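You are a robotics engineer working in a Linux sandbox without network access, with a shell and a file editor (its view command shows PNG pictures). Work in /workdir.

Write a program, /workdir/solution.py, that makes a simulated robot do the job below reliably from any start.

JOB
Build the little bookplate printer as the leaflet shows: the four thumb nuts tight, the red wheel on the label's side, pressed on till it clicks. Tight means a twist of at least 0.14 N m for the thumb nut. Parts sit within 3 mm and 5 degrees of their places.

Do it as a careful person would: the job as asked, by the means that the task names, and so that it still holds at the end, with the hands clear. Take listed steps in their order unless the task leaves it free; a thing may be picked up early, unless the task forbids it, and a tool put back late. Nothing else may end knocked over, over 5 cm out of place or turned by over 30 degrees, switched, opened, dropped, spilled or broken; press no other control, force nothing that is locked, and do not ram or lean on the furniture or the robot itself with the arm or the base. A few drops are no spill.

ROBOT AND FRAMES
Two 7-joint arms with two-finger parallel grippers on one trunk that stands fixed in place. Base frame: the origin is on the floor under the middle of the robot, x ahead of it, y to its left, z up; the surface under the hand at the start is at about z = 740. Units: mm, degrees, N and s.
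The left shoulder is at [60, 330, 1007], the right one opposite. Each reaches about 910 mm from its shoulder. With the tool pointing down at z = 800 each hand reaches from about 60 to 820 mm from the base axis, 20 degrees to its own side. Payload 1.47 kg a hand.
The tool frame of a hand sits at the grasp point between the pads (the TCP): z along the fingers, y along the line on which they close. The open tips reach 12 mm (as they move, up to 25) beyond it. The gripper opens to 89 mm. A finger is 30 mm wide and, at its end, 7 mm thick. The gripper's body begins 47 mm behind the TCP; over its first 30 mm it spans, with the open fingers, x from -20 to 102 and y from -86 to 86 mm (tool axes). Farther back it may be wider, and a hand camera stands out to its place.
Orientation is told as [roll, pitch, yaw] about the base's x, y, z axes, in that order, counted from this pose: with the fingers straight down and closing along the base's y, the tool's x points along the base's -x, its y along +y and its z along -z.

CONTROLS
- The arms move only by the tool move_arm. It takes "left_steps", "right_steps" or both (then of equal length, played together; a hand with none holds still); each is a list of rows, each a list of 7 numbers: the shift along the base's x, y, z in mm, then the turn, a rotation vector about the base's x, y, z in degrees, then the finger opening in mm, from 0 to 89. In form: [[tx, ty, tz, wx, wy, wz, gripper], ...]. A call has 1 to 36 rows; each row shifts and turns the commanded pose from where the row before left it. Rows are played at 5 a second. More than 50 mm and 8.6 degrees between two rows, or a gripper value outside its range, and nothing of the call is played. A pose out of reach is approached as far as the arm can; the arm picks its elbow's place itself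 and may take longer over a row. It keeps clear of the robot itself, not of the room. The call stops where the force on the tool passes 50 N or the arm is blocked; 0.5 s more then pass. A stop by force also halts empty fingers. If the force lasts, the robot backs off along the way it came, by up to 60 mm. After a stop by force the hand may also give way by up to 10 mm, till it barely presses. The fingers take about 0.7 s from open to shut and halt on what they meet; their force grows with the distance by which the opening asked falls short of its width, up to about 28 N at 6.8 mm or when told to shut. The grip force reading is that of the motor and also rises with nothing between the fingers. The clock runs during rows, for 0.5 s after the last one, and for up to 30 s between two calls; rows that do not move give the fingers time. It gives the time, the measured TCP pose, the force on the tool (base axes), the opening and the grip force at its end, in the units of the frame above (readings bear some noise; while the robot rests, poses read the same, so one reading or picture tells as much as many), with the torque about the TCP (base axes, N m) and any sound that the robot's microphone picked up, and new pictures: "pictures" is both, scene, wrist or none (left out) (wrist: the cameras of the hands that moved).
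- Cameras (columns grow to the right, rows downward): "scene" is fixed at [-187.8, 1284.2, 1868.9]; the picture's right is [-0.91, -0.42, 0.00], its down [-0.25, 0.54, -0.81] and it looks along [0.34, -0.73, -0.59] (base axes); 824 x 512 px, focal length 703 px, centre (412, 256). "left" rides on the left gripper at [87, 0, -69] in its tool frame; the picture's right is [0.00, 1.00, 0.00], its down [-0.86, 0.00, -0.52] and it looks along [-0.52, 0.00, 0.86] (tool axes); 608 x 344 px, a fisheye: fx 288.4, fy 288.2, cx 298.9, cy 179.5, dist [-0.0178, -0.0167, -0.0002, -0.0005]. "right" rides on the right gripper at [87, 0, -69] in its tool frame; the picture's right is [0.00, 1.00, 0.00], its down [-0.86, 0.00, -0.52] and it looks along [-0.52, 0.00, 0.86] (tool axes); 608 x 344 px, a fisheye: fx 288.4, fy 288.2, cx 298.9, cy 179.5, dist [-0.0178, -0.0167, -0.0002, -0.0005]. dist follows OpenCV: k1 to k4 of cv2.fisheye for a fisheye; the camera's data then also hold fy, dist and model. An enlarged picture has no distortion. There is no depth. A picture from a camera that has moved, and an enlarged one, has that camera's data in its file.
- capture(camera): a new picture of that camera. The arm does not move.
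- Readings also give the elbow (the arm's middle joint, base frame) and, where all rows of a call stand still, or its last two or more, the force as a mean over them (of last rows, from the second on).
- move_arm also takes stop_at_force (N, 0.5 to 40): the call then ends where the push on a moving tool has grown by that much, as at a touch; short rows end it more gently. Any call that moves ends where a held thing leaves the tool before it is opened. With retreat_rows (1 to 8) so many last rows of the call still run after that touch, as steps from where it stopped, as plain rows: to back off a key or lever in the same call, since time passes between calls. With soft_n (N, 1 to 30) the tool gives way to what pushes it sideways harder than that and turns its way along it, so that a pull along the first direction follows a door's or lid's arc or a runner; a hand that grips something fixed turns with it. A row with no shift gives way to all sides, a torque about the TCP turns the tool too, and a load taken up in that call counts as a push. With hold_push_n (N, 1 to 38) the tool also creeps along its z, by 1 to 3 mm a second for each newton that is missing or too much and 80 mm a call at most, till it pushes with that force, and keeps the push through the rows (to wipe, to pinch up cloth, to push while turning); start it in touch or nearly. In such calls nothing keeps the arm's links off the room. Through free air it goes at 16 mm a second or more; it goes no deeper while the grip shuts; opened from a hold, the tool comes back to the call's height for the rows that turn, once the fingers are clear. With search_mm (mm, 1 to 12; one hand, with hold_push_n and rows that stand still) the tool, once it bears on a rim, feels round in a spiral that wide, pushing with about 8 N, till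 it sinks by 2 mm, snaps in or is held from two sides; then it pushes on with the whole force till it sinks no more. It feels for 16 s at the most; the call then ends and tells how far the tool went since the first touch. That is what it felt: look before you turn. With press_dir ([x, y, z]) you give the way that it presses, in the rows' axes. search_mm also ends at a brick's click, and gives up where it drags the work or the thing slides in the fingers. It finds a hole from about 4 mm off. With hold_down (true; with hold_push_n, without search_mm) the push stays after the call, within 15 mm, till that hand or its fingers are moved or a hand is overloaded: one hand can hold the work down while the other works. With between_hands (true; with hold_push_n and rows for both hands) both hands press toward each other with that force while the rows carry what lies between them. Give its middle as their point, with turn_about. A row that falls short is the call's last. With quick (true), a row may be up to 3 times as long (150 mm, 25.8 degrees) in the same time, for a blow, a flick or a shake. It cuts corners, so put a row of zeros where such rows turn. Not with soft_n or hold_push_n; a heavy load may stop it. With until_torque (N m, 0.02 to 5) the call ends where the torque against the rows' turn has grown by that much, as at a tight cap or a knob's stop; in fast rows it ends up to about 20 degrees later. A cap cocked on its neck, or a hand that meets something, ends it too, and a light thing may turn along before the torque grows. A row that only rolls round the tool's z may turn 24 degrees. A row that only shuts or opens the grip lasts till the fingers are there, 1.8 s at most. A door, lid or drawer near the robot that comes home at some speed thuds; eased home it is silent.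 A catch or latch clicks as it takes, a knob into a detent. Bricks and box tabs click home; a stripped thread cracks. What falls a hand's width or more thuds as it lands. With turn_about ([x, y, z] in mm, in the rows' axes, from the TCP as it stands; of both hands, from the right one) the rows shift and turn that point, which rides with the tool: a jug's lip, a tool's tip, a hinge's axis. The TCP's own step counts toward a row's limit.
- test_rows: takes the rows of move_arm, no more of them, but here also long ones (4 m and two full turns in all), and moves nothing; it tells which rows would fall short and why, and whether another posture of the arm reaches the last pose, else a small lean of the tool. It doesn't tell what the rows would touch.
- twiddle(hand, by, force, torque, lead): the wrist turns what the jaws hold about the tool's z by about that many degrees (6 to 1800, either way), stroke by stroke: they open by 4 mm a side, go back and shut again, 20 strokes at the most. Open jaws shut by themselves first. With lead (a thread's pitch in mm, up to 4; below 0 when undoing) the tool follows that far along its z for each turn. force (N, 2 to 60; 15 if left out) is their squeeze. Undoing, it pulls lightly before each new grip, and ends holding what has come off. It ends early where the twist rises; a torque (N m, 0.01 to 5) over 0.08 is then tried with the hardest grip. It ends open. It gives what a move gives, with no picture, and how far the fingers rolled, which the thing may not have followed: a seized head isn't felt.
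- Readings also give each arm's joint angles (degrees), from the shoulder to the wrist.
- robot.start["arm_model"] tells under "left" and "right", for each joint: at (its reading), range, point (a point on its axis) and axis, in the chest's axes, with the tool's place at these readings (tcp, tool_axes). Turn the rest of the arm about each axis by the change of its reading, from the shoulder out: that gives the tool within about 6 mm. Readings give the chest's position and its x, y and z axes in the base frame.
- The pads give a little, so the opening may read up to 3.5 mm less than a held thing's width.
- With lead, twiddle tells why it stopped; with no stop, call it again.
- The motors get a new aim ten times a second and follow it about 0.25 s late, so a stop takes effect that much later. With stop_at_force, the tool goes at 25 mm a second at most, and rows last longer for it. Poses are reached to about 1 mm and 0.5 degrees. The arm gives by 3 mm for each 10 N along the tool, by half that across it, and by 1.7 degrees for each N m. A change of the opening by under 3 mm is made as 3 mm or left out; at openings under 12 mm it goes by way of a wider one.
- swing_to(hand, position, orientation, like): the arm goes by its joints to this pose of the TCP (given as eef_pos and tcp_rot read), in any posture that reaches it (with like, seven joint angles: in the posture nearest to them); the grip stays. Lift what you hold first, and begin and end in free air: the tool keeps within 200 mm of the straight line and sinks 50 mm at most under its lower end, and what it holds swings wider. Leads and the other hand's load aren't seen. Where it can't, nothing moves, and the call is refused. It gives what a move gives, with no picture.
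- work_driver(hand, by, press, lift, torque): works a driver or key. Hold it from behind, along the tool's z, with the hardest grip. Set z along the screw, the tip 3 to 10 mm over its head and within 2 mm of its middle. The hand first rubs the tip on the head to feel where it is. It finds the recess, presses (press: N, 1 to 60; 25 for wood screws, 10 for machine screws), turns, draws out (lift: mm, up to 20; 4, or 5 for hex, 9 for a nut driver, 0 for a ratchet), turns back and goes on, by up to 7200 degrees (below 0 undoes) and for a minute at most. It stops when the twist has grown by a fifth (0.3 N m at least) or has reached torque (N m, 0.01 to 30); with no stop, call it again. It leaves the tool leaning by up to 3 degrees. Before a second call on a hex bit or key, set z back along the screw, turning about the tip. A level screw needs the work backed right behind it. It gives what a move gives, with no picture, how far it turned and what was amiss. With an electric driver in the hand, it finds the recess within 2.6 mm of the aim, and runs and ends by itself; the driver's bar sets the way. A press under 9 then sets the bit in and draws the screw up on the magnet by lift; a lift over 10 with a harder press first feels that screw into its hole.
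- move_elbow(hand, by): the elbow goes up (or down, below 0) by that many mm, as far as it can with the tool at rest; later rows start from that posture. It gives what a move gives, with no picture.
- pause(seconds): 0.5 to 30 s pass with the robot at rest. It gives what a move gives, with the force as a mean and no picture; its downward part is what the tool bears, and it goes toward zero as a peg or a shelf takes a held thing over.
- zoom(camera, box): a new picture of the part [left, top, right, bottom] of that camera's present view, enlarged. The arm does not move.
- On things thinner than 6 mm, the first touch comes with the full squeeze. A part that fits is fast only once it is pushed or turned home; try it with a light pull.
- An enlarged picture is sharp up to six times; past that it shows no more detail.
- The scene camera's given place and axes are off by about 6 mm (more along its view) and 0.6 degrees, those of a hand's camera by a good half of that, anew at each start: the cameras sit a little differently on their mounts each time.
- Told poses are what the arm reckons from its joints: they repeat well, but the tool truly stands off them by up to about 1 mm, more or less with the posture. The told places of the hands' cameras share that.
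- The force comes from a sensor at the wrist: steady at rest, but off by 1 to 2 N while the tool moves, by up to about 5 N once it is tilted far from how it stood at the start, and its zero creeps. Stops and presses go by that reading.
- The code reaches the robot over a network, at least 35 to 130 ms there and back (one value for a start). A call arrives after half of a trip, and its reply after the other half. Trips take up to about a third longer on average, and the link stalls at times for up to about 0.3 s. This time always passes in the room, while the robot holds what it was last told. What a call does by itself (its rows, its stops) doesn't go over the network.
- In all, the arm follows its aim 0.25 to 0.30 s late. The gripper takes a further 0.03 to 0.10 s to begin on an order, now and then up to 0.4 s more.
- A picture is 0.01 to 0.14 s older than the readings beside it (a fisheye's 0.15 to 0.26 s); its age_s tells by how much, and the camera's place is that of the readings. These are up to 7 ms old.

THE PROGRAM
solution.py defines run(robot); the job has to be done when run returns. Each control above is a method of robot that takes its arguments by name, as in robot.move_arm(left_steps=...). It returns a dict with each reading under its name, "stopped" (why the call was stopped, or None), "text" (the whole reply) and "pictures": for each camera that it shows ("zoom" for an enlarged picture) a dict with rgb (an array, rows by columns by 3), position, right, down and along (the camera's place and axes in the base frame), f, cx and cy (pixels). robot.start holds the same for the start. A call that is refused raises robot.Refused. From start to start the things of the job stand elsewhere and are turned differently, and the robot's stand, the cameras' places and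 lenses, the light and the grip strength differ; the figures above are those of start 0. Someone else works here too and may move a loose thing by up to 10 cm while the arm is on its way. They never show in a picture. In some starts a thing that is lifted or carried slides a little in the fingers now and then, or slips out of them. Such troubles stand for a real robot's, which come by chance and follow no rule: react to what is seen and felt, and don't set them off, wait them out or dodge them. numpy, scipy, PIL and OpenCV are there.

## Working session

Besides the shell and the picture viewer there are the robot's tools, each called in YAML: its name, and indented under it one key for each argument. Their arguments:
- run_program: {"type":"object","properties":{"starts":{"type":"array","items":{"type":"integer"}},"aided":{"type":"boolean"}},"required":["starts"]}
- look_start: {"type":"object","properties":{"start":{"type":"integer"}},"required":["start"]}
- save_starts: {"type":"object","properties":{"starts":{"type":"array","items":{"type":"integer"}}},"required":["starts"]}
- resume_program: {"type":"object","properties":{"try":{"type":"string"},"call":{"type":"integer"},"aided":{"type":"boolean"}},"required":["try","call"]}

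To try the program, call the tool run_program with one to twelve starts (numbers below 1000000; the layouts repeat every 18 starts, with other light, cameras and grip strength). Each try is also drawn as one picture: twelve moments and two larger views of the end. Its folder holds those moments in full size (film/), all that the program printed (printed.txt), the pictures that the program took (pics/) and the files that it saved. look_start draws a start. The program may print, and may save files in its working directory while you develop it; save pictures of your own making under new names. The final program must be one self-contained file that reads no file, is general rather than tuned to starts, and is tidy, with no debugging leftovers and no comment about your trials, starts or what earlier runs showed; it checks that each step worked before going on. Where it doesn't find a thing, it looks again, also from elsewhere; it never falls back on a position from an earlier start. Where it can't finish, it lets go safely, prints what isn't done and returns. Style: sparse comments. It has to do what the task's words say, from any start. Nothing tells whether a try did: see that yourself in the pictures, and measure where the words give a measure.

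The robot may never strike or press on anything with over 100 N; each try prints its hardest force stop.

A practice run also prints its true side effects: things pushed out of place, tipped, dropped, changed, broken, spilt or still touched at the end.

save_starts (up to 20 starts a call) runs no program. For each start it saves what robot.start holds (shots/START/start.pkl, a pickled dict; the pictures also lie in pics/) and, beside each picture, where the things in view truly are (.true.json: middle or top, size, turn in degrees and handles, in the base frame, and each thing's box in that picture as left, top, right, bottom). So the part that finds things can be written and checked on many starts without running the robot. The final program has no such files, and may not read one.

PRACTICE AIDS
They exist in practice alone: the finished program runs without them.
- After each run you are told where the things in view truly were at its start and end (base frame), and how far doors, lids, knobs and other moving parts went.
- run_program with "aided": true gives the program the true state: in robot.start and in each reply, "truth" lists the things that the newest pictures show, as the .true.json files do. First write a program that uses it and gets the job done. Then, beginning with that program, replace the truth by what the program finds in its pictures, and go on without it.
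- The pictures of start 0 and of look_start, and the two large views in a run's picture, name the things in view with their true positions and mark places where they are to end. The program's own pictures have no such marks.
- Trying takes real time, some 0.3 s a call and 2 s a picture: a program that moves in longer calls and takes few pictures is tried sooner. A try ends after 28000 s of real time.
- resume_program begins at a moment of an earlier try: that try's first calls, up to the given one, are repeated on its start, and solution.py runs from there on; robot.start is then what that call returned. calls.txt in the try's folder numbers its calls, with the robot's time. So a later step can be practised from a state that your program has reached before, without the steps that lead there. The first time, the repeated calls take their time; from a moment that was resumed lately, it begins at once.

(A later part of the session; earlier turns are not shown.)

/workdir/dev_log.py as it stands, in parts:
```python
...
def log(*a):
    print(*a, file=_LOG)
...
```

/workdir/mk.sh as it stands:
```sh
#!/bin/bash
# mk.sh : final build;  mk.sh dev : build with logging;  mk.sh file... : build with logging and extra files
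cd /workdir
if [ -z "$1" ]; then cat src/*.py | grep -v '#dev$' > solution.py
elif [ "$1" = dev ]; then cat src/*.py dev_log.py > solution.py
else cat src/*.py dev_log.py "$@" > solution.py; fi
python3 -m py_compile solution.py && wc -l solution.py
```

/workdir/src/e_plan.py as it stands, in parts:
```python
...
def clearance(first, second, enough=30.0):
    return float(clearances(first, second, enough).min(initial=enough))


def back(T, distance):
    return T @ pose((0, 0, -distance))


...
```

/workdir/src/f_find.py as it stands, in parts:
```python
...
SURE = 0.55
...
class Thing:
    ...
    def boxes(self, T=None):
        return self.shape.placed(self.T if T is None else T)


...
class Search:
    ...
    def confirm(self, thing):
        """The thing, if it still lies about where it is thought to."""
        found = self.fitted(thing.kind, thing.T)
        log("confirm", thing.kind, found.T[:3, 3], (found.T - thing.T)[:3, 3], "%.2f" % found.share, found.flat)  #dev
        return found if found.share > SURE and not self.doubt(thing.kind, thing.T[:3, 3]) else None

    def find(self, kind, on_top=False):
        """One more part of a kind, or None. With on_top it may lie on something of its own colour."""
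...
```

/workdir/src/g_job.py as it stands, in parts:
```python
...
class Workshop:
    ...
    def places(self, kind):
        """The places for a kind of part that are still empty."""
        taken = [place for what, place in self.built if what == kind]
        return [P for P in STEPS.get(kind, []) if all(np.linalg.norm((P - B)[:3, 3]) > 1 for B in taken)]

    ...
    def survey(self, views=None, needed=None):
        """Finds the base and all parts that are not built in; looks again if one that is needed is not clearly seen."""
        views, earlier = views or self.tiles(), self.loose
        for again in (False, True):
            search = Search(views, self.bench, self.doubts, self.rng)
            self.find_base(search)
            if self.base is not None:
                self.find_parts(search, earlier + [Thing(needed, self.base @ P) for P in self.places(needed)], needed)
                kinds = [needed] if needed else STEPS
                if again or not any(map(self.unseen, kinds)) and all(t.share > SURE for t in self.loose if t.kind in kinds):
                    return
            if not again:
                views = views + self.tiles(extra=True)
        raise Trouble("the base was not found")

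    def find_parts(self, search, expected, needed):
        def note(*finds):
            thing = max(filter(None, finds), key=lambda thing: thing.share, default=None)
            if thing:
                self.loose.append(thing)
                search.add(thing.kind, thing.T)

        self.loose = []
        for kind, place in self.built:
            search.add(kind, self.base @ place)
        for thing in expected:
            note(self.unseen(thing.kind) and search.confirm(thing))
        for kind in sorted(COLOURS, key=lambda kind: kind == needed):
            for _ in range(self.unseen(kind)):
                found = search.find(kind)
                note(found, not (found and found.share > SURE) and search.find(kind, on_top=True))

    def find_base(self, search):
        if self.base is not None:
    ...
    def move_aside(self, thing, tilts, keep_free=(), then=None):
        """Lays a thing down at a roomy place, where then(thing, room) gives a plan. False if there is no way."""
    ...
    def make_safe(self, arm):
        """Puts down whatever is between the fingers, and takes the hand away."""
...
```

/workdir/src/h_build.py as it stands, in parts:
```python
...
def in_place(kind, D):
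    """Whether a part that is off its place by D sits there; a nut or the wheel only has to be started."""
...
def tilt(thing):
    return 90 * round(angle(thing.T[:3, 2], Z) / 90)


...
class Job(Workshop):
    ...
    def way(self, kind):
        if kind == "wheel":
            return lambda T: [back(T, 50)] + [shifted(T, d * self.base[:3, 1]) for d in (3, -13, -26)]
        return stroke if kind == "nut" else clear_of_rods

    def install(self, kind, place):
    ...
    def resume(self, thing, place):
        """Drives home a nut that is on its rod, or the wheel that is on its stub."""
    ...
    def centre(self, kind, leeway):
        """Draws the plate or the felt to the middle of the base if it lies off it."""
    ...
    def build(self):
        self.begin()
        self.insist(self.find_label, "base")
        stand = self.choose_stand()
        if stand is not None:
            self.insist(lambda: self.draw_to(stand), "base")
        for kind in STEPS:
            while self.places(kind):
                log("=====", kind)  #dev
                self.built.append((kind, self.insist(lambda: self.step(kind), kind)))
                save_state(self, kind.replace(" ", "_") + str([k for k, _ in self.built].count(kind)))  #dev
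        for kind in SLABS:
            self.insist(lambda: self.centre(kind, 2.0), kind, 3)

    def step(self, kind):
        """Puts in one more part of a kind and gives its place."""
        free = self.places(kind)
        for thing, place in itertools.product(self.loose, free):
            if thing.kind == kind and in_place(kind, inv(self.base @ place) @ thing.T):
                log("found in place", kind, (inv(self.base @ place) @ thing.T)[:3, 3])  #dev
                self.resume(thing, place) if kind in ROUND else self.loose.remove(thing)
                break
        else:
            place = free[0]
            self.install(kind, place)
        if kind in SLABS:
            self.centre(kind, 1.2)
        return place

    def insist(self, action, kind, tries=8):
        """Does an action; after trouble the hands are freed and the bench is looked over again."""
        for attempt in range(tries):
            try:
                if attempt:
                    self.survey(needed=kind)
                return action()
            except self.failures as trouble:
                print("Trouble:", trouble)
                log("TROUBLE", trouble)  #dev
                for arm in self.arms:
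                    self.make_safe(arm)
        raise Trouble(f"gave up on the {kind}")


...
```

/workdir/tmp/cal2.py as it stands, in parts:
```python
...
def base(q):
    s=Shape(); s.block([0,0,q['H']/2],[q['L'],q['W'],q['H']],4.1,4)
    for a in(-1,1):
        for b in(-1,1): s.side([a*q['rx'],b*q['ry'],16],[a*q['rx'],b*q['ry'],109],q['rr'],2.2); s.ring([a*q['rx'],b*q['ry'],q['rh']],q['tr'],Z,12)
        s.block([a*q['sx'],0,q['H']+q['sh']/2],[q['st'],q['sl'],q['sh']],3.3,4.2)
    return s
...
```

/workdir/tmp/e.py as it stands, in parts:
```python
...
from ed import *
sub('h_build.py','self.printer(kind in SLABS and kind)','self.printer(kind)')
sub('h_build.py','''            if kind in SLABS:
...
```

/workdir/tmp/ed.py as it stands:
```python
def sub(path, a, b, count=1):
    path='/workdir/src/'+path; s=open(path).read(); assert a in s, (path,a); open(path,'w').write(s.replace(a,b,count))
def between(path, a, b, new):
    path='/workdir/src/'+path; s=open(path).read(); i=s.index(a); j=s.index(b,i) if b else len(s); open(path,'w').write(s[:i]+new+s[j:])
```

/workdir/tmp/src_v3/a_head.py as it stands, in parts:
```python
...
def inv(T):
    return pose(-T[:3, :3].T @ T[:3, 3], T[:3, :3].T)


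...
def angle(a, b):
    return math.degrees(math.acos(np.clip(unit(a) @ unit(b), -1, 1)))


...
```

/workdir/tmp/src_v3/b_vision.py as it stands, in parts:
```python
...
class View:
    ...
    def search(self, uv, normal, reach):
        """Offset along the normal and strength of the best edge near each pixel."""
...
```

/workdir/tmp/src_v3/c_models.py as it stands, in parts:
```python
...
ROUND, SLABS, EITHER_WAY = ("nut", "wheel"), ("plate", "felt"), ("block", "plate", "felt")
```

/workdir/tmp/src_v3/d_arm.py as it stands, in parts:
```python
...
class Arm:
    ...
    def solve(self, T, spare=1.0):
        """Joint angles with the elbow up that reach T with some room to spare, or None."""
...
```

View /workdir/runs/033_start5017/v/064.png

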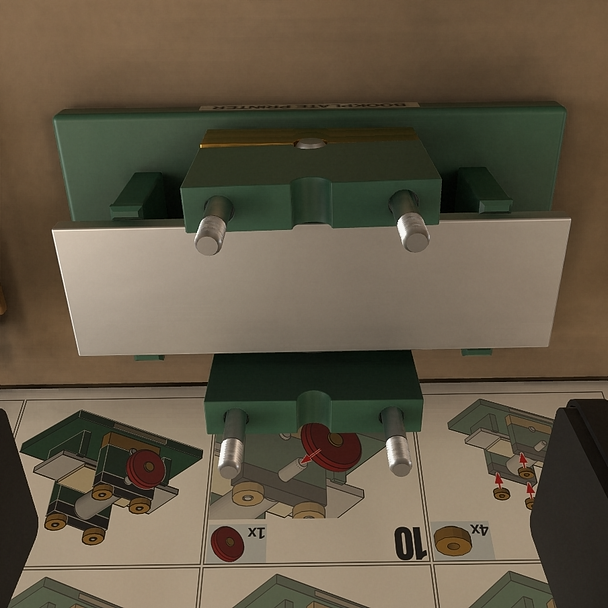

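```bash
cd /workdir && for s in 5006 5021 5004; do echo "== $s"; grep -A60 "TROUBLE the fingers missed" runs/033_start$s/log.txt | grep "find\|confirm cap" | cut -c1-160; done; grep -h "^base" runs/03[0-3]_*/log.txt | awk '{print $NF}' | sort -n | head -30 | tr '\n' ' '; grep -h "^base" runs/033_start5017/log.txt | awk '{print $NF}' | tr '\n' ' '; cat src/b_vision.py
```

```text
== 5006
confirm cap [557.94 366.89 756.78] [-0.11 -0.68  1.52] 0.98 False
confirm cap [508.59 373.   764.31] [ 2.47 -0.14  7.37] 0.10 False
confirm cap [550.89 -63.89 838.  ] [-0.66 -1.22 -1.  ] 0.52 True
confirm cap [638.41 -62.89 840.14] [ 0.86 -0.23  1.14] 0.44 True
find cap False [495.2  433.53 748.  ] [ 0. -0.  1.] merit 1.71 filled 0.55 share 0.95 True 2500
== 5021
confirm cap [619.62 411.02 757.  ] [-1.17 -0.46  0.  ] -0.13 True
confirm cap [586.01 308.22 757.  ] [ 0.43 -0.3   0.  ] 0.89 True
confirm cap [677.97  90.36 838.62] [-0.81  0.74 -0.38] 0.42 True
confirm cap [592.95  91.7  830.99] [ 0.17  2.01 -8.  ] 0.00 True
find cap False [621.31 479.85 757.  ] [ 0. -0.  1.] merit 1.76 filled 0.64 share 0.98 True 2500
== 5004
confirm cap [397.16 391.33 748.  ] [-0.32  0.02  0.  ] 0.94 True
confirm cap [505.37 147.22 757.  ] [ 1.78 -1.41  0.  ] -0.11 True
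confirm cap [578.67 -59.42 838.09] [-1.06  0.38 -0.91] 0.35 True
confirm cap [493.2  -60.43 833.98] [-0.53 -0.66 -5.02] 0.00 True
find cap False [544.04 180.19 757.  ] [ 0. -0.  1.] merit 1.77 filled 0.69 share 0.83 True 2500
0.49 0.49 0.51 0.51 0.51 0.51 0.51 0.52 0.52 0.52 0.53 0.53 0.53 0.53 0.53 0.53 0.53 0.53 0.54 0.54 0.54 0.54 0.55 0.55 0.55 0.55 0.55 0.55 0.55 0.56 0.80 0.94 0.92 0.91 0.91 0.83 0.84 0.88 0.75 0.81 0.77 0.75 0.85 0.53 0.53 0.49 0.51 0.81 0.90 0.65 0.63 0.71 0.85 0.78 0.87 0.82 0.91 0.98 0.86 0.75 0.76 0.71 0.74 

# ---------------------------------------------------------------- edge models and their fitting

TONES = np.array([[1 / 3, 1.2, 0], [1 / 3, -1.2, 0.7], [1 / 3, 0, -0.7]], np.float32)
SLANTS, BRIGHT = 12, 125


class Shape:
    """Sampled edges (point, tangent, two face normals, mark), round sides, and the boxes that it fills.

    The mark says how much an edge tells about which way round a part lies.
    """

    def __init__(self):
        self.rows = np.zeros((0, 13))
        self.sides = []
        self.boxes = []

    def add(self, p, t, n1, n2, mark=0):
        cols = [np.broadcast_to(np.asarray(v, float), p.shape) for v in (p, t, n1, n2)]
        self.rows = np.vstack([self.rows, np.hstack(cols + [np.full((len(p), 1), mark)])])

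    def line(self, a, b, n1, n2, step=2.0, mark=0):
        a, b = np.asarray(a, float), np.asarray(b, float)
        n = max(2, int(np.linalg.norm(b - a) / step))
        self.add(a + np.outer((np.arange(n) + 0.5) / n, b - a), unit(b - a), n1, n2, mark)

    def ring(self, centre, radius, face, n=24, solid=False, arc=(0, 360), u=None, mark=0):
        face = np.asarray(face, float)
        u = unit(np.cross(face, X if abs(face[0]) < 0.9 else Y)) if u is None else u
        a = np.radians(arc[0] + (arc[1] - arc[0]) * (np.arange(n) + 0.5) / n)
        out = np.outer(np.cos(a), u) + np.outer(np.sin(a), np.cross(face, u))
        self.add(centre + radius * out, np.cross(face, out), face, out if solid else face, mark)

    def side(self, a, b, radius, step=2.0, mark=0):
        self.sides.append((np.asarray(a, float), np.asarray(b, float), radius, step, mark))

    def block(self, centre, size, step=2.0, margin=1.0, bevel=0.0, keep=lambda p: np.ones(len(p), bool)):
        centre, half = np.asarray(centre, float), np.asarray(size, float) / 2
        first = len(self.rows)
        for k in range(3):
            along, u, v = np.roll(np.eye(3), -k, 0)
            for su, sv in itertools.product((-1, 1), repeat=2):
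                mid, reach = centre + (su * u + sv * v) * (half - bevel), along * (half - margin)
                self.line(mid - reach, mid + reach, su * u, sv * v, step)
        new = self.rows[first:]
        self.rows = np.vstack([self.rows[:first], new[keep(new[:, :3])]])
        self.boxes.append((pose(centre), half))

    def seen_from(self, eye):
        """Points, tangents and marks of the edges that face the eye."""
        look = unit(eye - self.rows[:, :3])
        facing = np.maximum((look * self.rows[:, 6:9]).sum(1), (look * self.rows[:, 9:12]).sum(1))
        rows = [self.rows[facing > 0.1][:, [0, 1, 2, 3, 4, 5, 12]]]
        for a, b, radius, step, mark in self.sides:
            axis, n = unit(b - a), max(2, int(np.linalg.norm(b - a) / step))
            out = eye - a - axis * ((eye - a) @ axis)
            c = radius / max(np.linalg.norm(out), 1e-6)
            if c < 0.8:
                for s in (-1, 1):
                    p = a + radius * (c * unit(out) + s * math.sqrt(1 - c * c) * np.cross(axis, unit(out)))
                    p = p + np.outer((np.arange(n) + 0.5) / n, b - a)
                    rows.append(np.hstack([p, np.tile(np.append(axis, mark), (n, 1))]))
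        rows = np.vstack(rows)
        return rows[:, :3], rows[:, 3:6], rows[:, 6]

    def placed(self, T):
        return [(T @ B, half) for B, half in self.boxes]


def corners(boxes, grow=0.0):
    signs = np.array(list(itertools.product((-1, 1), repeat=3)))
    return np.vstack([apply(B, signs * (half + grow)) for B, half in boxes])


def within(points, boxes, grow=0.0):
    out = np.zeros(len(points), bool)
    for B, half in boxes:
        out |= (np.abs(apply(inv(B), points)) < half + grow).all(1)
    return out


def hidden(points, eye, boxes, grow=0.0):
    """Which points lie behind one of the boxes."""
    out = np.zeros(len(points), bool)
    for B, half in boxes:
        p, e = (points - B[:3, 3]) @ B[:3, :3], (eye - B[:3, 3]) @ B[:3, :3]
        d = e - p
        d[np.abs(d) < 1e-9] = 1e-9
        t0, t1 = (-half - grow - p) / d, (half + grow - p) / d
        enter, leave = np.minimum(t0, t1).max(1), np.maximum(t0, t1).min(1)
        out |= (enter < leave) & (leave > 0) & (enter < 1)
    return out


class View:
    """An enlarged picture with its camera's pose and the boxes that stand in its way."""

    def __init__(self, picture, camera, blockers=()):
        self.rgb = np.ascontiguousarray(picture["rgb"])
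        self.f, self.mid = picture["f"], np.array([picture["cx"], picture["cy"]]) - 0.5
        self.R, self.eye = camera[:3, :3], camera[:3, 3]
        self.blockers = list(blockers)
        self.smooth = cv2.GaussianBlur(self.rgb.astype(np.float32), (0, 0), 0.7) + 10

    def project(self, points):
        c = (points - self.eye) @ self.R
        return self.f * c[..., :2] / np.maximum(c[..., 2:], 1.0) + self.mid

    def rays(self, uv):
        q = (np.asarray(uv, float) - self.mid) / self.f
        return np.concatenate([q, np.ones(q.shape[:-1] + (1,))], -1) @ self.R.T

    def on_plane(self, uv, z):
        d = self.rays(uv)
        return self.eye + d * ((z - self.eye[2]) / np.minimum(d[..., 2:], -1e-3))

    def inside(self, uv, margin=3):
        h, w = self.rgb.shape[:2]
        return (uv >= margin).all(-1) & (uv[..., 0] < w - margin) & (uv[..., 1] < h - margin)

    def sample(self, image, uv):
        flat = uv.reshape(len(uv), -1, 2).astype(np.float32)
        out = cv2.remap(image, flat[..., 0], flat[..., 1], cv2.INTER_LINEAR, borderMode=cv2.BORDER_REPLICATE)
        return out.reshape(uv.shape[:-1] + image.shape[2:])

    def cover(self, boxes, grow=0.0):
        """The pixels that these boxes take up."""
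        mask = np.zeros(self.rgb.shape[:2], np.uint8)
        for box in boxes:
            uv = np.clip(self.project(corners([box], grow)), -2e4, 2e4)
            if ((corners([box]) - self.eye) @ self.R[:, 2]).max() > 1:
                cv2.fillConvexPoly(mask, cv2.convexHull(np.rint(uv).astype(np.int32)), 1)
        return mask > 0

    def distances(self):
        """For each slant of an edge, how many quarter pixels the nearest such edge is away."""
        tones = np.log(self.smooth) @ TONES
        gx, gy = cv2.Sobel(tones, -1, 1, 0), cv2.Sobel(tones, -1, 0, 1)
        strongest = (gx * gx + gy * gy).argmax(2)[..., None]
        gx, gy = (np.take_along_axis(g, strongest, 2)[..., 0] for g in (gx, gy))
        edge = cv2.Canny((125 * gx).astype(np.int16), (125 * gy).astype(np.int16), 22, 36, L2gradient=True) > 0
        slant = np.arctan2(gx, -gy) * SLANTS / np.pi
        near = [edge & (np.abs((slant - k + SLANTS / 2) % SLANTS - SLANTS / 2) < 1.3) for k in range(SLANTS)]
        return np.array([np.minimum(4 * cv2.distanceTransform(np.uint8(~m), cv2.DIST_L2, 3), 255) for m in near], np.uint8)

    def edges(self, shape, T, blockers=()):
        """Visible edge points in the room, their pixels, normals in the picture and marks."""
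        p, t, marks = shape.seen_from(apply(inv(T), self.eye))
        p, t = apply(T, p), t @ T[:3, :3].T
        uv = self.project(p)
        ok = self.inside(uv) & ~hidden(p, self.eye, self.blockers, 0.5)
        ok &= ~hidden(p, self.eye, shape.placed(T) + list(blockers), -0.8)
        p, t, uv = p[ok], t[ok], uv[ok]
        along = unit(self.project(p + 0.1 * t) - uv)
        return p, uv, along[:, ::-1] * [-1, 1], marks[ok]

    def search(self, uv, normal, reach):
        """Offset along the normal and strength of the best edge near each pixel."""
        steps = np.arange(-math.ceil(reach) - 2, math.ceil(reach) + 3.0)
        along = normal[:, ::-1] * [-1, 1]
        grid = uv[:, None] + steps[:, None] * normal[:, None]
        profile = sum(self.sample(self.smooth, grid + k * along[:, None]) for k in (-2, -1, 0, 1, 2))
        level = profile.mean(1, keepdims=True)
        profile = (profile / np.minimum(level, 5 * BRIGHT)) @ TONES
        slope = np.linalg.norm(profile[:, 2:] - profile[:, :-2], axis=2) / 2
        a, b, c = slope[:, :-2], slope[:, 1:-1], slope[:, 2:]
        at = steps[2:-2]
        merit = np.sqrt(np.minimum(b, 0.25)) * np.exp(-0.5 * (at / reach) ** 2) * ((b >= a) & (b > c))
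        k, i = merit.argmax(1), np.arange(len(uv))
        a, b, c = a[i, k], b[i, k], c[i, k]
        offset = at[k] + np.clip(0.5 * (c - a) / np.maximum(2 * b - a - c, 1e-6), -0.5, 0.5)
        return offset, np.where(merit[i, k] > 0, b, 0.0)


def trust(strength):
    return np.clip((strength - 0.012) / 0.03, 0, 1)


def fit(pairs, T0, sigma, reaches=(8, 5, 3, 2, 2), blockers=(), start=None, axes=np.eye(3)):
    """Fits a pose to the edges in (view, shape) pairs. sigma: how far it may shift along and turn about the axes."""
    T = (T0 if start is None else start).copy()
    Q = np.kron(np.eye(2), T0[:3, :3].T @ axes)
    prior = Q @ np.diag(1 / np.asarray(sigma, float) ** 2) @ Q.T
    for reach in reaches:
        J, r, w = [], [], []
        for view, shape in pairs:
            p, uv, normal, _ = view.edges(shape, T, blockers)
            if len(p):
                offset, strength = view.search(uv, normal, reach)
                pull = np.stack([((view.project(p + 0.01 * a) - uv) * normal).sum(1) * 100 for a in T[:3, :3].T], 1)
                J.append(np.hstack([pull, np.radians(np.cross(apply(inv(T), p), pull))]))
                r.append(offset)
                w.append(trust(strength))
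        if not J:
            break
        J, r, w = np.vstack(J), np.concatenate(r), np.concatenate(w)
        D = inv(T0) @ T
        gone, step = np.append(D[:3, 3], rotvec(D[:3, :3])), np.zeros(6)
        for scale in (reach, 0.5 * reach, 0.35 * reach, 0.35 * reach):
            k = 0.3 * w / (1 + ((r - J @ step) / scale) ** 2) ** 2
            step = np.linalg.solve(J.T @ (k[:, None] * J) + prior, J.T @ (k * r) - prior @ gone)
        T = T @ pose(step[:3], turn(step[3:], 1))
    return T


def evidence(pairs, T, blockers=(), tolerance=1.5):
    """For each visible model edge, how well the pictures show it (0 to 1), and its mark."""
    hits, marked = [np.zeros(0)], [np.zeros(0)]
    for view, shape in pairs:
        _, uv, normal, marks = view.edges(shape, T, blockers)
        if len(uv):
            offset, strength = view.search(uv, normal, tolerance + 1)
            hits.append(trust(strength) * (np.abs(offset) < tolerance))
            marked.append(marks)
    return np.concatenate(hits), np.concatenate(marked)


def support(pairs, T, blockers=(), enough=25):
    """The share of the visible model edges that the pictures show; less if there are few of them."""
    hits = evidence(pairs, T, blockers)[0]
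    return hits.sum() / max(len(hits), enough)
```

```bash
cd /workdir && sed -n 140,200p runs/033_start5021/log.txt | grep -v "settle\|travel" | cut -c1-330 | grep -v "^    [0-9].*q \[.*\] $" 
```

```text
plan bearing ('10.1', array([683.96, 274.66, 760.  ]), 'left', array([-0. ,  0. , 27.7]), array([ 0.,  0., -1.]), (30, 30), 90)
  view 19 left [685.2 274.  858.8] 29.5
look bearing [684.65 274.72 760.  ] [0.69 0.06 0.  ] [-0.   -0.    0.18] 0.92 True
    122.2 l [684.7 274.7 809. ] yaw -89.8 [-0.2  0.2] F [-1.1 -0.3 -1.7] M [ 0.05 -0.12 -0.01] gap 29.5 q [ 20  42 -20  86  16  55  86] stopped in row 3 (left hand): the force on the tool changed by as much as was asked; the commanded pose now lies on the row's line, as far along as the tool got
TROUBLE the fingers met something
  view 20 left [527.   42.5 993.5] 88.8
  view 21 left [626.4 162.2 995.1] 88.8
  view 22 left [527.2 282.9 994.7] 88.8
  view 23 left [626.9 402.4 995.5] 88.8
  view 24 left [526.7 522.  995. ] 88.8
  view 25 right [ 528.2  139.8 1004.9] 88.5
  view 26 right [ 628.    18.9 1003.8] 88.5
  view 27 right [ 528.7 -101.3 1004.6] 88.5
  view 28 right [ 628.9 -220.5 1003.8] 88.5
  view 29 right [ 528.6 -340.7 1004.4] 88.5
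confirm plate [ 495.14 -170.37  761.  ] [0.24 0.08 0.  ] 0.88 True
confirm felt [487.5   89.79 759.5 ] [-0.1   0.19  0.  ] 0.71 True
confirm long roller [650.44 -75.17 767.  ] [ 0.7  -0.07  0.  ] 0.70 True
confirm short roller [ 649.96 -150.04  767.  ] [ 0.28 -0.06  0.  ] 0.69 True
confirm wheel [ 685.01 -308.26  770.5 ] [ 0.1  -0.04  0.  ] 0.81 True
confirm block [646.55 299.45 772.  ] [-0.25 -0.11  0.  ] 0.87 True
confirm block [683.74 394.31 772.  ] [-0.16 -0.56  0.  ] 0.97 True
confirm bearing [683.82 274.63 760.  ] [-0.83 -0.08  0.  ] 0.74 True
```

View /workdir/runs/033_start5021/v/019.png

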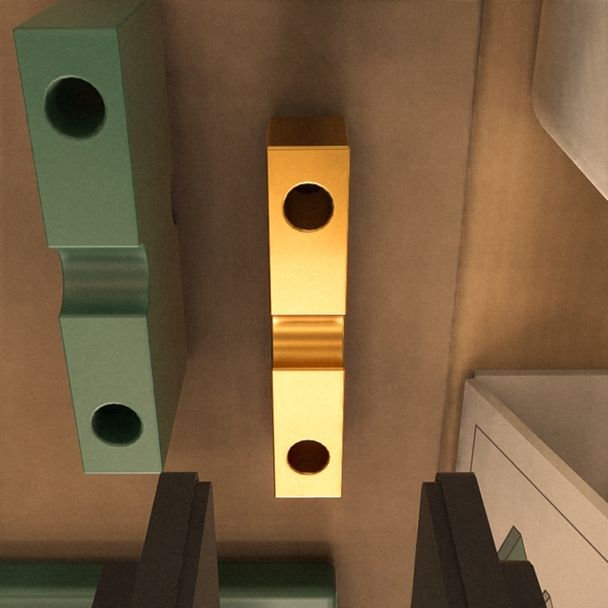

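```bash
cd /workdir && cp -r src tmp/src_v4 && cat > tmp/p1.py <<'EOF'
import sys; sys.path.insert(0,'tmp')
from ed import *
between('src/g_job.py','''            self.memo[key], poses = None, way(T)
''','''        return self.memo[key]
''','''            self.memo[key], poses, openings = None, way(T), []
            for spare in (14, 8, 5):
                gap = min(89.0, width + spare)
                clear = clearance(arm.boxes(T, gap), room, 8)
                for P in poses + [back(T, 20)]:
                    clear = min(clear, clearance(arm.boxes(P, gap), room, 8)) if clear > 0.8 else clear
                openings += [(6 / clear + 0.3 * (14 - spare), gap)] if clear > 0.8 else []
                if clear > 3:
                    break
            q = arm.solve(T) if openings else None
            if q is not None and all(arm.solve(P, 0.7) is not None for P in (poses[0], poses[-1])):
                strain = abs(q[6]) / 100 + max(0, abs(q[6]) - 130) / 6 + max(0, 70 - q[3]) / 8 + np.clip(11 - q[5] / 2, 0, 12)
                self.memo[key] = min(openings)[0] + 0.1 * angle(T[:3, 2], -Z) + strain, min(openings)[1]
''')
EOF
cat tmp/ed.py; python3 tmp/p1.py; sed -n '/def fits/,/def taking/p' src/g_job.py
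```

```text
def sub(path, a, b, count=1):
    path='/workdir/src/'+path; s=open(path).read(); assert a in s, (path,a); open(path,'w').write(s.replace(a,b,count))
def between(path, a, b, new):
    path='/workdir/src/'+path; s=open(path).read(); i=s.index(a); j=s.index(b,i) if b else len(s); open(path,'w').write(s[:i]+new+s[j:])
    def fits(self, arm, T, width, room, way):
        """The cost and the opening for working at a pose, or None; way(T) gives the other poses that the hand takes."""
        if T[2, 2] > -0.3 or not 24 < arm.wound(T) < 336:
            return None
        key = arm.name, np.rint(T * [20, 20, 20, 2]).astype(int).tobytes(), width, way
        if key not in self.memo:
            self.memo[key], poses = None, way(T)
            for spare in (14, 8, 5):
                gap = min(89.0, width + spare)
                clear = clearance(arm.boxes(T, gap), room, 8)
                for P in poses + [back(T, 20)]:
                    clear = min(clear, clearance(arm.boxes(P, gap), room, 8)) if clear > 0.8 else clear
                if clear > 0.8:
                    q = arm.solve(T)
                    if q is not None and all(arm.solve(P, 0.7) is not None for P in (poses[0], poses[-1])):
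                        strain = abs(q[6]) / 100 + max(0, abs(q[6]) - 130) / 6 + max(0, 70 - q[3]) / 8 + np.clip(11 - q[5] / 2, 0, 12)
                        self.memo[key] = 6 / clear + 0.3 * (14 - spare) + 0.1 * angle(T[:3, 2], -Z) + strain, gap
                    break
        return self.memo[key]

    def taking(self, arm, thing, grasp, room):Traceback (most recent call last):
  File "/workdir/tmp/p1.py", line 3, in <module>
    between('src/g_job.py','''            self.memo[key], poses = None, way(T)
    ~~~~~~~^^^^^^^^^^^^^^^^^^^^^^^^^^^^^^^^^^^^^^^^^^^^^^^^^^^^^^^^^^^^^^^^^^^
    ''','''        return self.memo[key]
    ^^^^^^^^^^^^^^^^^^^^^^^^^^^^^^^^^^^^
    ...<12 lines>...
                    self.memo[key] = min(openings)[0] + 0.1 * angle(T[:3, 2], -Z) + strain, min(openings)[1]
                    ^^^^^^^^^^^^^^^^^^^^^^^^^^^^^^^^^^^^^^^^^^^^^^^^^^^^^^^^^^^^^^^^^^^^^^^^^^^^^^^^^^^^^^^^
    ''')
    ^^^^
  File "/workdir/tmp/ed.py", line 4, in between
    path='/workdir/src/'+path; s=open(path).read(); i=s.index(a); j=s.index(b,i) if b else len(s); open(path,'w').write(s[:i]+new+s[j:])
                                 ~~~~^^^^^^
FileNotFoundError: [Errno 2] No such file or directory: '/workdir/src/src/g_job.py'
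```

```bash
cd /workdir && sed -i "s#'src/g_job.py'#'g_job.py'#" tmp/p1.py && cat >> tmp/p1.py <<'EOF'
between('h_build.py','''    def step(self, kind):''','''    def insist(''','''    def step(self, kind):
        """Puts in one more part of a kind."""
        free = self.places(kind)
        for thing, place in itertools.product(self.loose, free):
            if thing.kind == kind and in_place(kind, inv(self.base @ place) @ thing.T):
                log("found in place", kind, (inv(self.base @ place) @ thing.T)[:3, 3])  #dev
                self.resume(thing, place) if kind in ROUND else self.loose.remove(thing)
                break
        else:
            place = free[0]
            self.install(kind, place)
        self.built.append((kind, place))
        try:
            if kind in SLABS:
                self.centre(kind, 1.2)
        except self.failures:
            self.built.pop()
            raise

''')
sub('h_build.py','''self.built.append((kind, self.insist(lambda: self.step(kind), kind)))''','''self.insist(lambda: self.step(kind), kind)''')
EOF
python3 tmp/p1.py; grep -n "step\|insist" tmp/mock.py | head
```

```text
72:    def step(self,kind):
73:        self.now=kind+str([k for k,_ in self.built].count(kind)); t=time.time(); r=super().step(kind); self.times.append((self.now,round(time.time()-t,1))); return r
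90:    def insist(self,action,kind,tries=1):
```

```bash
cd /workdir && cat > tmp/shares.py <<'EOF'
import glob,sys,collections,re
out=collections.defaultdict(list)
for f in sorted(sum((glob.glob(f'runs/{r}_*/log.txt') for r in sys.argv[1:]),[])):
    step='start'
    for l in open(f):
        if l.startswith('====='): step=l[6:].strip()
        elif l.startswith('base '): out['base',step].append(float(l.split()[-1]))
        elif l.startswith('in hand'): out['in hand',step].append(float(l.split()[-1]))
        elif l.startswith('check'): out['check',step].append(float(l.split()[-1]))
        elif l.startswith('look'): out['look',step].append(float(l.split()[-2]))
for k in sorted(out): v=sorted(out[k]); print(k,len(v),v[:6],v[len(v)//2])
EOF
python3 tmp/shares.py 030 031 032 033
```

```text
('base', 'bearing') 132 [0.76, 0.78, 0.79, 0.79, 0.8, 0.81] 0.9
('base', 'block') 132 [0.67, 0.68, 0.69, 0.69, 0.7, 0.7] 0.81
('base', 'cap') 132 [0.6, 0.63, 0.66, 0.67, 0.69, 0.69] 0.83
('base', 'felt') 111 [0.6, 0.62, 0.62, 0.63, 0.63, 0.65] 0.78
('base', 'long roller') 68 [0.57, 0.59, 0.61, 0.61, 0.63, 0.63] 0.72
('base', 'nut') 138 [0.67, 0.69, 0.69, 0.7, 0.71, 0.71] 0.85
('base', 'plate') 136 [0.49, 0.49, 0.51, 0.51, 0.51, 0.51] 0.68
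('base', 'short roller') 67 [0.71, 0.77, 0.78, 0.78, 0.78, 0.79] 0.84
('base', 'start') 122 [0.74, 0.75, 0.77, 0.78, 0.79, 0.79] 0.88
('base', 'wheel') 99 [0.52, 0.6, 0.63, 0.63, 0.63, 0.64] 0.74
('check', 'bearing') 65 [0.77, 0.79, 0.8, 0.85, 0.87, 0.87] 0.91
('check', 'block') 66 [0.7, 0.8, 0.82, 0.83, 0.85, 0.86] 0.92
('check', 'cap') 66 [0.49, 0.59, 0.6, 0.61, 0.64, 0.68] 0.83
('check', 'felt') 39 [0.58, 0.77, 0.78, 0.81, 0.83, 0.84] 0.96
('check', 'long roller') 33 [0.71, 0.72, 0.72, 0.73, 0.74, 0.75] 0.83
('check', 'plate') 45 [0.71, 0.83, 0.83, 0.83, 0.83, 0.83] 0.91
('check', 'short roller') 33 [0.71, 0.71, 0.72, 0.73, 0.77, 0.78] 0.83
('check', 'wheel') 66 [0.67, 0.71, 0.71, 0.72, 0.73, 0.74] 0.93
('in hand', 'bearing') 80 [0.83, 0.83, 0.84, 0.85, 0.86, 0.87] 0.96
('in hand', 'block') 70 [0.87, 0.87, 0.88, 0.88, 0.9, 0.9] 0.94
('in hand', 'cap') 75 [0.85, 0.85, 0.85, 0.85, 0.86, 0.86] 0.93
('in hand', 'felt') 66 [0.76, 0.8, 0.81, 0.81, 0.82, 0.82] 0.86
('in hand', 'long roller') 35 [0.78, 0.79, 0.79, 0.79, 0.79, 0.79] 0.82
('in hand', 'nut') 165 [0.53, 0.65, 0.69, 0.71, 0.72, 0.73] 0.89
('in hand', 'plate') 77 [0.84, 0.84, 0.86, 0.86, 0.86, 0.87] 0.96
('in hand', 'short roller') 34 [0.66, 0.66, 0.68, 0.69, 0.69, 0.74] 0.83
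('in hand', 'start') 5 [0.88, 0.89, 0.92, 0.97, 0.99] 0.92
('in hand', 'wheel') 37 [0.83, 0.84, 0.86, 0.87, 0.88, 0.88] 0.94
('look', 'bearing') 90 [0.85, 0.87, 0.88, 0.9, 0.9, 0.9] 0.98
('look', 'block') 73 [0.93, 0.94, 0.94, 0.94, 0.96, 0.96] 1.0
('look', 'cap') 84 [0.85, 0.86, 0.86, 0.86, 0.86, 0.88] 0.95
('look', 'felt') 40 [0.84, 0.84, 0.85, 0.85, 0.86, 0.87] 0.87
('look', 'long roller') 33 [0.59, 0.62, 0.63, 0.67, 0.68, 0.68] 0.8
('look', 'nut') 185 [0.81, 0.86, 0.86, 0.87, 0.87, 0.88] 0.95
('look', 'plate') 35 [0.89, 0.89, 0.89, 0.9, 0.9, 0.94] 0.99
('look', 'short roller') 33 [0.75, 0.76, 0.78, 0.78, 0.79, 0.79] 0.86
('look', 'start') 5 [0.92, 0.94, 0.96, 0.98, 0.99] 0.96
('look', 'wheel') 42 [0.89, 0.9, 0.91, 0.92, 0.93, 0.93] 0.95
```

```bash
cd /workdir && cat > tmp/p1.py <<'EOF'
import sys; sys.path.insert(0,'tmp')
from ed import *
sub('g_job.py','''self.find_parts(search, earlier + [Thing(needed, self.base @ P) for P in self.places(needed)], needed)''','''self.find_parts(search, earlier, needed)''')
sub('g_job.py','''def find_parts(self, search, expected, needed):''','''def find_parts(self, search, earlier, needed):''')
sub('g_job.py','''        for thing in expected:
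''','''        for thing in earlier:
''')
sub('g_job.py','''                found = search.find(kind)
                note(found, not (found and found.share > SURE) and search.find(kind, on_top=True))
''','''                found = search.find(kind)
                seated = [search.confirm(Thing(kind, self.base @ place)) for place in self.places(kind) if kind == needed]
                note(found, not (found and found.share > SURE) and search.find(kind, on_top=True), *seated)
''')
EOF
python3 tmp/p1.py; grep -h -B30 "found in place" runs/0[23]*/log.txt | grep "found in\|confirm\|^find" | cut -c1-150 | tail -40
```

```text
find base False [535.98 -61.21 749.  ] [-0. -0.  1.] merit 0.63 filled 0.06 share 0.43 True 586
confirm felt [388.11 -60.86 759.5 ] [-0.09 -0.05  0.  ] 0.70 True
confirm long roller [ 551.3  -226.07  765.  ] [ 0.62  0.13 -2.  ] 0.60 True
confirm wheel [ 565.45 -458.82  770.5 ] [-0.17 -0.13  0.  ] 0.85 True
confirm cap [465.86 202.94 757.  ] [-0.01 -0.06  0.  ] 0.97 True
confirm cap [371.19 359.21 757.  ] [ 0.02 -0.11  0.  ] 0.93 True
confirm nut [428.09 325.4  757.5 ] [-0.05 -0.01  0.  ] 0.98 True
confirm nut [531.91 201.05 757.5 ] [-0.04  0.01  0.  ] 0.98 True
confirm nut [593.02 208.89 757.5 ] [-0.04  0.01  0.  ] 0.97 True
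confirm nut [494.21 340.33 757.5 ] [-0.05  0.05  0.  ] 0.95 True
confirm plate [536.34 -62.72 806.61] [ 0.26 -0.74  1.61] 0.62 True
found in place plate [0.74 0.26 1.61]
confirm plate [ 345.55 -270.16  761.  ] [-0.06 -0.06  0.  ] 0.91 True
confirm felt [338.63  -9.87 759.5 ] [-0.32 -0.27  0.  ] 0.87 True
confirm long roller [ 500.94 -175.22  767.  ] [-0.17  0.26  0.  ] 0.71 True
confirm short roller [ 500.46 -250.29  767.  ] [-0.69  0.93  2.  ] 0.77 True
confirm wheel [ 505.39 -375.74  770.5 ] [-0.04 -0.03  0.  ] 0.84 True
confirm block [511.06 370.98 772.  ] [0.04 0.08 0.  ] 0.99 True
confirm block [295.7  247.09 772.  ] [-0.23 -0.11  0.  ] 0.99 True
confirm bearing [335.15 155.16 760.  ] [-0.07 -0.26  0.  ] 0.87 True
confirm cap [546.27 254.9  757.  ] [ 0.28 -0.05  0.  ] 0.99 True
confirm cap [412.98 271.6  757.  ] [ 0.02 -0.13  0.  ] 0.96 True
confirm nut [405.9  340.08 757.5 ] [-0.08  0.06  0.  ] 0.97 True
confirm nut [302.78 399.4  757.5 ] [-0.32  0.21  0.  ] 0.95 True
confirm nut [356.21 113.11 757.5 ] [ 0.04 -0.32  0.  ] 0.88 True
confirm nut [481.  220.9 757.5] [ 0.19 -0.08  0.  ] 0.84 True
confirm bearing [528.58 -10.44 774.  ] [ 0.32 -0.14  0.  ] 0.84 True
found in place bearing [0.14 0.32 0.  ]
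find base False [585.03  24.92 749.  ] [ 0. -0.  1.] merit 0.63 filled 0.15 share 0.24 True 589
confirm felt [437.    88.88 759.5 ] [ 0.35 -0.46  0.  ] 0.68 True
confirm long roller [599.47 -73.38 765.  ] [ 0.25 -0.46 -2.  ] 0.63 True
confirm wheel [ 664.21 -225.32  770.5 ] [0.03 0.38 0.  ] 0.86 True
confirm cap [459.89 371.59 757.  ] [ 0.86 -0.21  0.  ] 0.85 True
confirm cap [567.73 339.27 757.  ] [-0.25  0.02  0.  ] 0.90 True
confirm nut [623.11 410.09 757.5 ] [-0.22 -0.11  0.  ] 0.94 True
confirm nut [428.98 529.19 750.54] [ 0.19 -0.04  0.51] 0.94 False
confirm nut [402.96 347.37 757.5 ] [0.14 0.34 0.  ] 0.91 True
confirm nut [461.03 288.25 757.5 ] [0.02 0.21 0.  ] 0.82 True
confirm plate [583.79  89.25 806.21] [-0.93  0.17  1.21] 0.73 False
found in place plate [-0.16 -0.93  1.21]
```

```bash
cd /workdir && cat > tmp/x3.py <<'EOF'

_begin = Job.begin
def _messy_begin(job):
    _begin(job)
    rng = np.random.default_rng(int(abs(job.base[0, 3] * 7 + job.base[1, 3])))
    todo = [("bearing", 0, (90,)), ("bearing", 1, (90, 180)), ("block", 0, (90,)), ("cap", 0, (90, 180)), ("nut", 0, (90, 180)), ("nut", 1, (90,)), ("wheel", 0, (90, 180) if rng.random() < 0.5 else (90,))]
    todo = [([t for t in job.loose if t.kind == kind][k], tilts) for kind, k, tilts in todo]
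    for th, tilts in todo:
        for tl in tilts:
            try:
                ok = job.move_aside(th, (tl,))
            except job.failures as e:
                ok = False; print("setup trouble", e)
                for arm in job.arms: job.make_safe(arm)
            print("setup", th.kind, tl, ok)
            if not ok: break
            th = job.loose[-1]
    job.loose = []
    job.survey()
    print("after setup:", [(t.kind, tilt(t)) for t in job.loose if tilt(t)])
    log("SETUP DONE")
Job.begin = _messy_begin
EOF
./mk.sh tmp/x3.py
```

```text
1915 solution.py
```

run_program:
  starts: [64,5018,5011,59]

```text
start 64: the program ran to its end; ended at 1557 s after 513 calls; force stops 0; side effects: none; picture: runs/034_start64/film.png
truly, at the start (base frame, mm): printer base middle [582.0, 129.0, 805.0], turned -90.0 degrees; lower bearing middle [623.0, 288.0, 760.0], turned -45.0 degrees; lower bearing middle [502.0, 434.0, 760.0], turned -90.0 degrees; side block middle [624.0, 424.0, 772.0], turned 65.0 degrees; side block middle [567.0, 314.0, 772.0], turned -90.0 degrees; bearing cap middle [567.0, 434.0, 757.0], turned -90.0 degrees; bearing cap middle [477.0, 281.0, 757.0], turned -84.0 degrees; short roller middle [597.0, -111.0, 767.0], turned -90.0 degrees; long roller middle [585.0, -36.0, 767.0], turned -90.0 degrees; bed plate middle [442.0, -131.0, 761.0], turned -90.0 degrees; felt pad middle [435.0, 129.0, 759.0], turned -90.0 degrees; thumb nut middle [436.0, 541.0, 755.0], turned -169.0 degrees; thumb nut middle [393.0, 273.0, 755.0], turned 179.0 degrees; thumb nut middle [483.0, 524.0, 755.0], turned 53.0 degrees; thumb nut middle [380.0, 360.0, 751.0], turned 33.0 degrees; hand wheel middle [647.0, -217.0, 763.0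], turned 157.0 degrees
truly, at the end (base frame, mm): printer base middle [582.0, 129.0, 805.0], turned -90.0 degrees; lower bearing middle [539.0, 129.0, 774.0], turned 89.0 degrees; lower bearing middle [626.0, 129.0, 774.0], turned 90.0 degrees; side block middle [626.0, 129.0, 808.0], turned -90.0 degrees; side block middle [540.0, 129.0, 808.0], turned 90.0 degrees; bearing cap middle [626.0, 129.0, 839.0], turned 90.0 degrees; bearing cap middle [539.0, 129.0, 839.0], turned -90.0 degrees; short roller middle [583.0, 129.0, 784.0], turned -90.0 degrees; long roller middle [572.0, 130.0, 830.0], turned -90.0 degrees; bed plate middle [583.0, 130.0, 805.0], turned -90.0 degrees; felt pad middle [583.0, 129.0, 811.0], turned -90.0 degrees; thumb nut middle [539.0, 99.0, 854.0], turned -83.0 degrees; thumb nut middle [625.0, 159.0, 854.0], turned 163.0 degrees; thumb nut middle [625.0, 99.0, 854.0], turned 38.0 degrees; thumb nut middle [539.0, 159.0, 854.0], turned 7.0 degrees; hand wheel middle [507.0, 130.0, 830.0], turned 90.0 degrees
setup bearing 90 True
setup bearing 90 True
setup trouble the bearing is not where it was
setup bearing 180 False
setup block 90 True
setup cap 90 True
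setup trouble the cap is not where it was
setup cap 180 False
setup nut 90 True
setup nut 180 False
setup nut 90 True
setup wheel 90 True
setup wheel 180 True
after setup: [('wheel', 180), ('block', 90), ('nut', 90), ('nut', 90), ('nut', 90)]
The printer is built.

start 5018: the program ran to its end; ended at 1288 s after 628 calls; force stops 0; side effects: none; picture: runs/034_start5018/film.png
truly, at the start (base frame, mm): printer base middle [585.0, 40.0, 805.0], turned -90.0 degrees; lower bearing middle [535.0, 360.0, 760.0], turned 94.0 degrees; lower bearing middle [396.0, 391.0, 760.0], turned -86.0 degrees; side block middle [530.0, 268.0, 772.0], turned -44.0 degrees; side block middle [598.0, 299.0, 772.0], turned -80.0 degrees; bearing cap middle [574.0, 456.0, 757.0], turned -85.0 degrees; bearing cap middle [488.0, 151.0, 757.0], turned -86.0 degrees; short roller middle [600.0, -200.0, 767.0], turned -90.0 degrees; long roller middle [587.0, -125.0, 767.0], turned -90.0 degrees; bed plate middle [445.0, -220.0, 761.0], turned -90.0 degrees; felt pad middle [438.0, 40.0, 759.0], turned -90.0 degrees; thumb nut middle [635.0, 225.0, 755.0], turned -61.0 degrees; thumb nut middle [441.0, 167.0, 755.0], turned -76.0 degrees; thumb nut middle [374.0, 274.0, 746.0], turned -177.0 degrees; thumb nut middle [382.0, 196.0, 751.0], turned -65.0 degrees; hand wheel middle [617.0, -382.0, 763.0], turned 163.0 degrees
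truly, at the end (base frame, mm): printer base middle [585.0, 40.0, 805.0], turned -90.0 degrees; lower bearing middle [542.0, 40.0, 774.0], turned 90.0 degrees; lower bearing middle [628.0, 39.0, 774.0], turned -90.0 degrees; side block middle [629.0, 39.0, 808.0], turned -90.0 degrees; side block middle [542.0, 40.0, 808.0], turned -90.0 degrees; bearing cap middle [542.0, 40.0, 839.0], turned -90.0 degrees; bearing cap middle [628.0, 39.0, 839.0], turned -90.0 degrees; short roller middle [586.0, 39.0, 784.0], turned -90.0 degrees; long roller middle [573.0, 39.0, 830.0], turned -90.0 degrees; bed plate middle [585.0, 41.0, 805.0], turned -90.0 degrees; felt pad middle [585.0, 39.0, 811.0], turned -90.0 degrees; thumb nut middle [541.0, -279.0, 761.0], turned -90.0 degrees; thumb nut middle [663.0, 27.0, 755.0], turned 38.0 degrees; thumb nut middle [374.0, 274.0, 746.0], turned -177.0 degrees; thumb nut middle [381.0, 196.0, 750.0], turned -66.0 degrees; hand wheel middle [621.0, -340.0, 763.0], turned -171.0 degrees
setup bearing 90 True
setup bearing 90 True
setup trouble the bearing is not where it was
setup bearing 180 False
setup trouble the block slipped out of the fingers
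setup block 90 False
setup cap 90 True
setup trouble the cap is not where it was
setup cap 180 False
setup nut 90 True
setup nut 180 True
setup nut 90 True
setup wheel 90 True
setup wheel 180 True
after setup: [('wheel', 180), ('bearing', 90), ('nut', 90), ('nut', 90)]
Trouble: a nut did not come tight
Trouble: no nut could be taken up
Trouble: no nut could be taken up
Trouble: no nut could be taken up
Trouble: no nut could be taken up
Trouble: no nut could be taken up
Trouble: no nut could be taken up
Trouble: no nut could be taken up
Stopped: gave up on the nut - not done: nut, wheel

start 5011: the program ran to its end; ended at 1689 s after 529 calls; force stops 0; side effects: none; picture: runs/034_start5011/film.png
truly, at the start (base frame, mm): printer base middle [585.0, -60.0, 805.0], turned -90.0 degrees; lower bearing middle [635.0, 125.0, 760.0], turned -90.0 degrees; lower bearing middle [480.0, 100.0, 760.0], turned 45.0 degrees; side block middle [622.0, 284.0, 772.0], turned 55.0 degrees; side block middle [596.0, 109.0, 772.0], turned -77.0 degrees; bearing cap middle [545.0, 194.0, 757.0], turned 84.0 degrees; bearing cap middle [376.0, 252.0, 748.0], turned 87.0 degrees; short roller middle [600.0, -300.0, 767.0], turned -90.0 degrees; long roller middle [587.0, -225.0, 767.0], turned -90.0 degrees; bed plate middle [445.0, -320.0, 761.0], turned -90.0 degrees; felt pad middle [438.0, -60.0, 759.0], turned -90.0 degrees; thumb nut middle [540.0, 295.0, 755.0], turned -83.0 degrees; thumb nut middle [477.0, 206.0, 755.0], turned -42.0 degrees; thumb nut middle [489.0, 330.0, 755.0], turned -63.0 degrees; thumb nut middle [401.0, 112.0, 755.0], turned -22.0 degrees; hand wheel middle [526.0, -432.0, 763.0], turned -156.0 degrees
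truly, at the end (base frame, mm): printer base middle [586.0, -60.0, 805.0], turned -90.0 degrees; lower bearing middle [628.0, -60.0, 774.0], turned -90.0 degrees; lower bearing middle [542.0, -60.0, 774.0], turned -90.0 degrees; side block middle [629.0, -60.0, 808.0], turned -90.0 degrees; side block middle [542.0, -60.0, 808.0], turned 90.0 degrees; bearing cap middle [629.0, -60.0, 839.0], turned 90.0 degrees; bearing cap middle [543.0, -60.0, 839.0], turned -90.0 degrees; short roller middle [586.0, -60.0, 784.0], turned -90.0 degrees; long roller middle [576.0, -60.0, 830.0], turned -90.0 degrees; bed plate middle [586.0, -61.0, 805.0], turned 90.0 degrees; felt pad middle [585.0, -59.0, 811.0], turned -90.0 degrees; thumb nut middle [543.0, -90.0, 854.0], turned -113.0 degrees; thumb nut middle [543.0, -30.0, 854.0], turned -7.0 degrees; thumb nut middle [629.0, -90.0, 854.0], turned -67.0 degrees; thumb nut middle [629.0, -30.0, 854.0], turned -52.0 degrees; hand wheel middle [511.0, -60.0, 830.0], turned -90.0 degrees
setup bearing 90 True
setup bearing 90 True
setup trouble the bearing is not where it was
setup bearing 180 False
setup block 90 True
setup cap 90 True
setup trouble the cap is not where it was
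setup cap 180 False
setup nut 90 True
setup nut 180 False
setup nut 90 True
setup wheel 90 True
setup wheel 180 True
after setup: [('wheel', 180), ('block', 90), ('cap', 90), ('nut', 90), ('nut', 90)]
The printer is built.

start 59: the program ran to its end; ended at 1462 s after 468 calls; force stops 0; side effects: none; picture: runs/034_start59/film.png
truly, at the start (base frame, mm): printer base middle [635.0, 40.0, 805.0], turned -90.0 degrees; lower bearing middle [685.0, 225.0, 760.0], turned -90.0 degrees; lower bearing middle [617.0, 421.0, 760.0], turned -19.0 degrees; side block middle [685.0, 345.0, 772.0], turned -90.0 degrees; side block middle [571.0, 178.0, 772.0], turned -16.0 degrees; bearing cap middle [620.0, 345.0, 757.0], turned -90.0 degrees; bearing cap middle [566.0, 299.0, 757.0], turned -57.0 degrees; short roller middle [650.0, -200.0, 767.0], turned -90.0 degrees; long roller middle [637.0, -125.0, 767.0], turned -90.0 degrees; bed plate middle [495.0, -220.0, 761.0], turned -90.0 degrees; felt pad middle [488.0, 40.0, 759.0], turned -90.0 degrees; thumb nut middle [521.0, 400.0, 755.0], turned -76.0 degrees; thumb nut middle [487.0, 223.0, 755.0], turned 150.0 degrees; thumb nut middle [460.0, 158.0, 755.0], turned 74.0 degrees; thumb nut middle [426.0, 267.0, 746.0], turned 91.0 degrees; hand wheel middle [583.0, -310.0, 763.0], turned -99.0 degrees
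truly, at the end (base frame, mm): printer base middle [636.0, 40.0, 805.0], turned -90.0 degrees; lower bearing middle [592.0, 40.0, 774.0], turned 91.0 degrees; lower bearing middle [678.0, 40.0, 774.0], turned -90.0 degrees; side block middle [592.0, 41.0, 808.0], turned -90.0 degrees; side block middle [679.0, 40.0, 808.0], turned -90.0 degrees; bearing cap middle [679.0, 40.0, 839.0], turned 90.0 degrees; bearing cap middle [592.0, 41.0, 839.0], turned -90.0 degrees; short roller middle [637.0, 40.0, 784.0], turned -90.0 degrees; long roller middle [626.0, 41.0, 830.0], turned -90.0 degrees; bed plate middle [636.0, 39.0, 805.0], turned -90.0 degrees; felt pad middle [635.0, 40.0, 811.0], turned -90.0 degrees; thumb nut middle [592.0, 10.0, 854.0], turned 6.0 degrees; thumb nut middle [593.0, 70.0, 854.0], turned -38.0 degrees; thumb nut middle [679.0, 70.0, 854.0], turned 90.0 degrees; thumb nut middle [678.0, 10.0, 854.0], turned 62.0 degrees; hand wheel middle [560.0, 41.0, 830.0], turned -90.0 degrees
setup bearing 90 True
setup bearing 90 True
setup trouble the bearing is not where it was
setup bearing 180 False
setup block 90 True
setup cap 90 True
setup trouble the cap is not where it was
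setup cap 180 False
setup nut 90 True
setup nut 180 False
setup nut 90 True
setup wheel 90 True
after setup: [('wheel', 90), ('block', 90), ('nut', 90), ('nut', 90)]
The printer is built.
```

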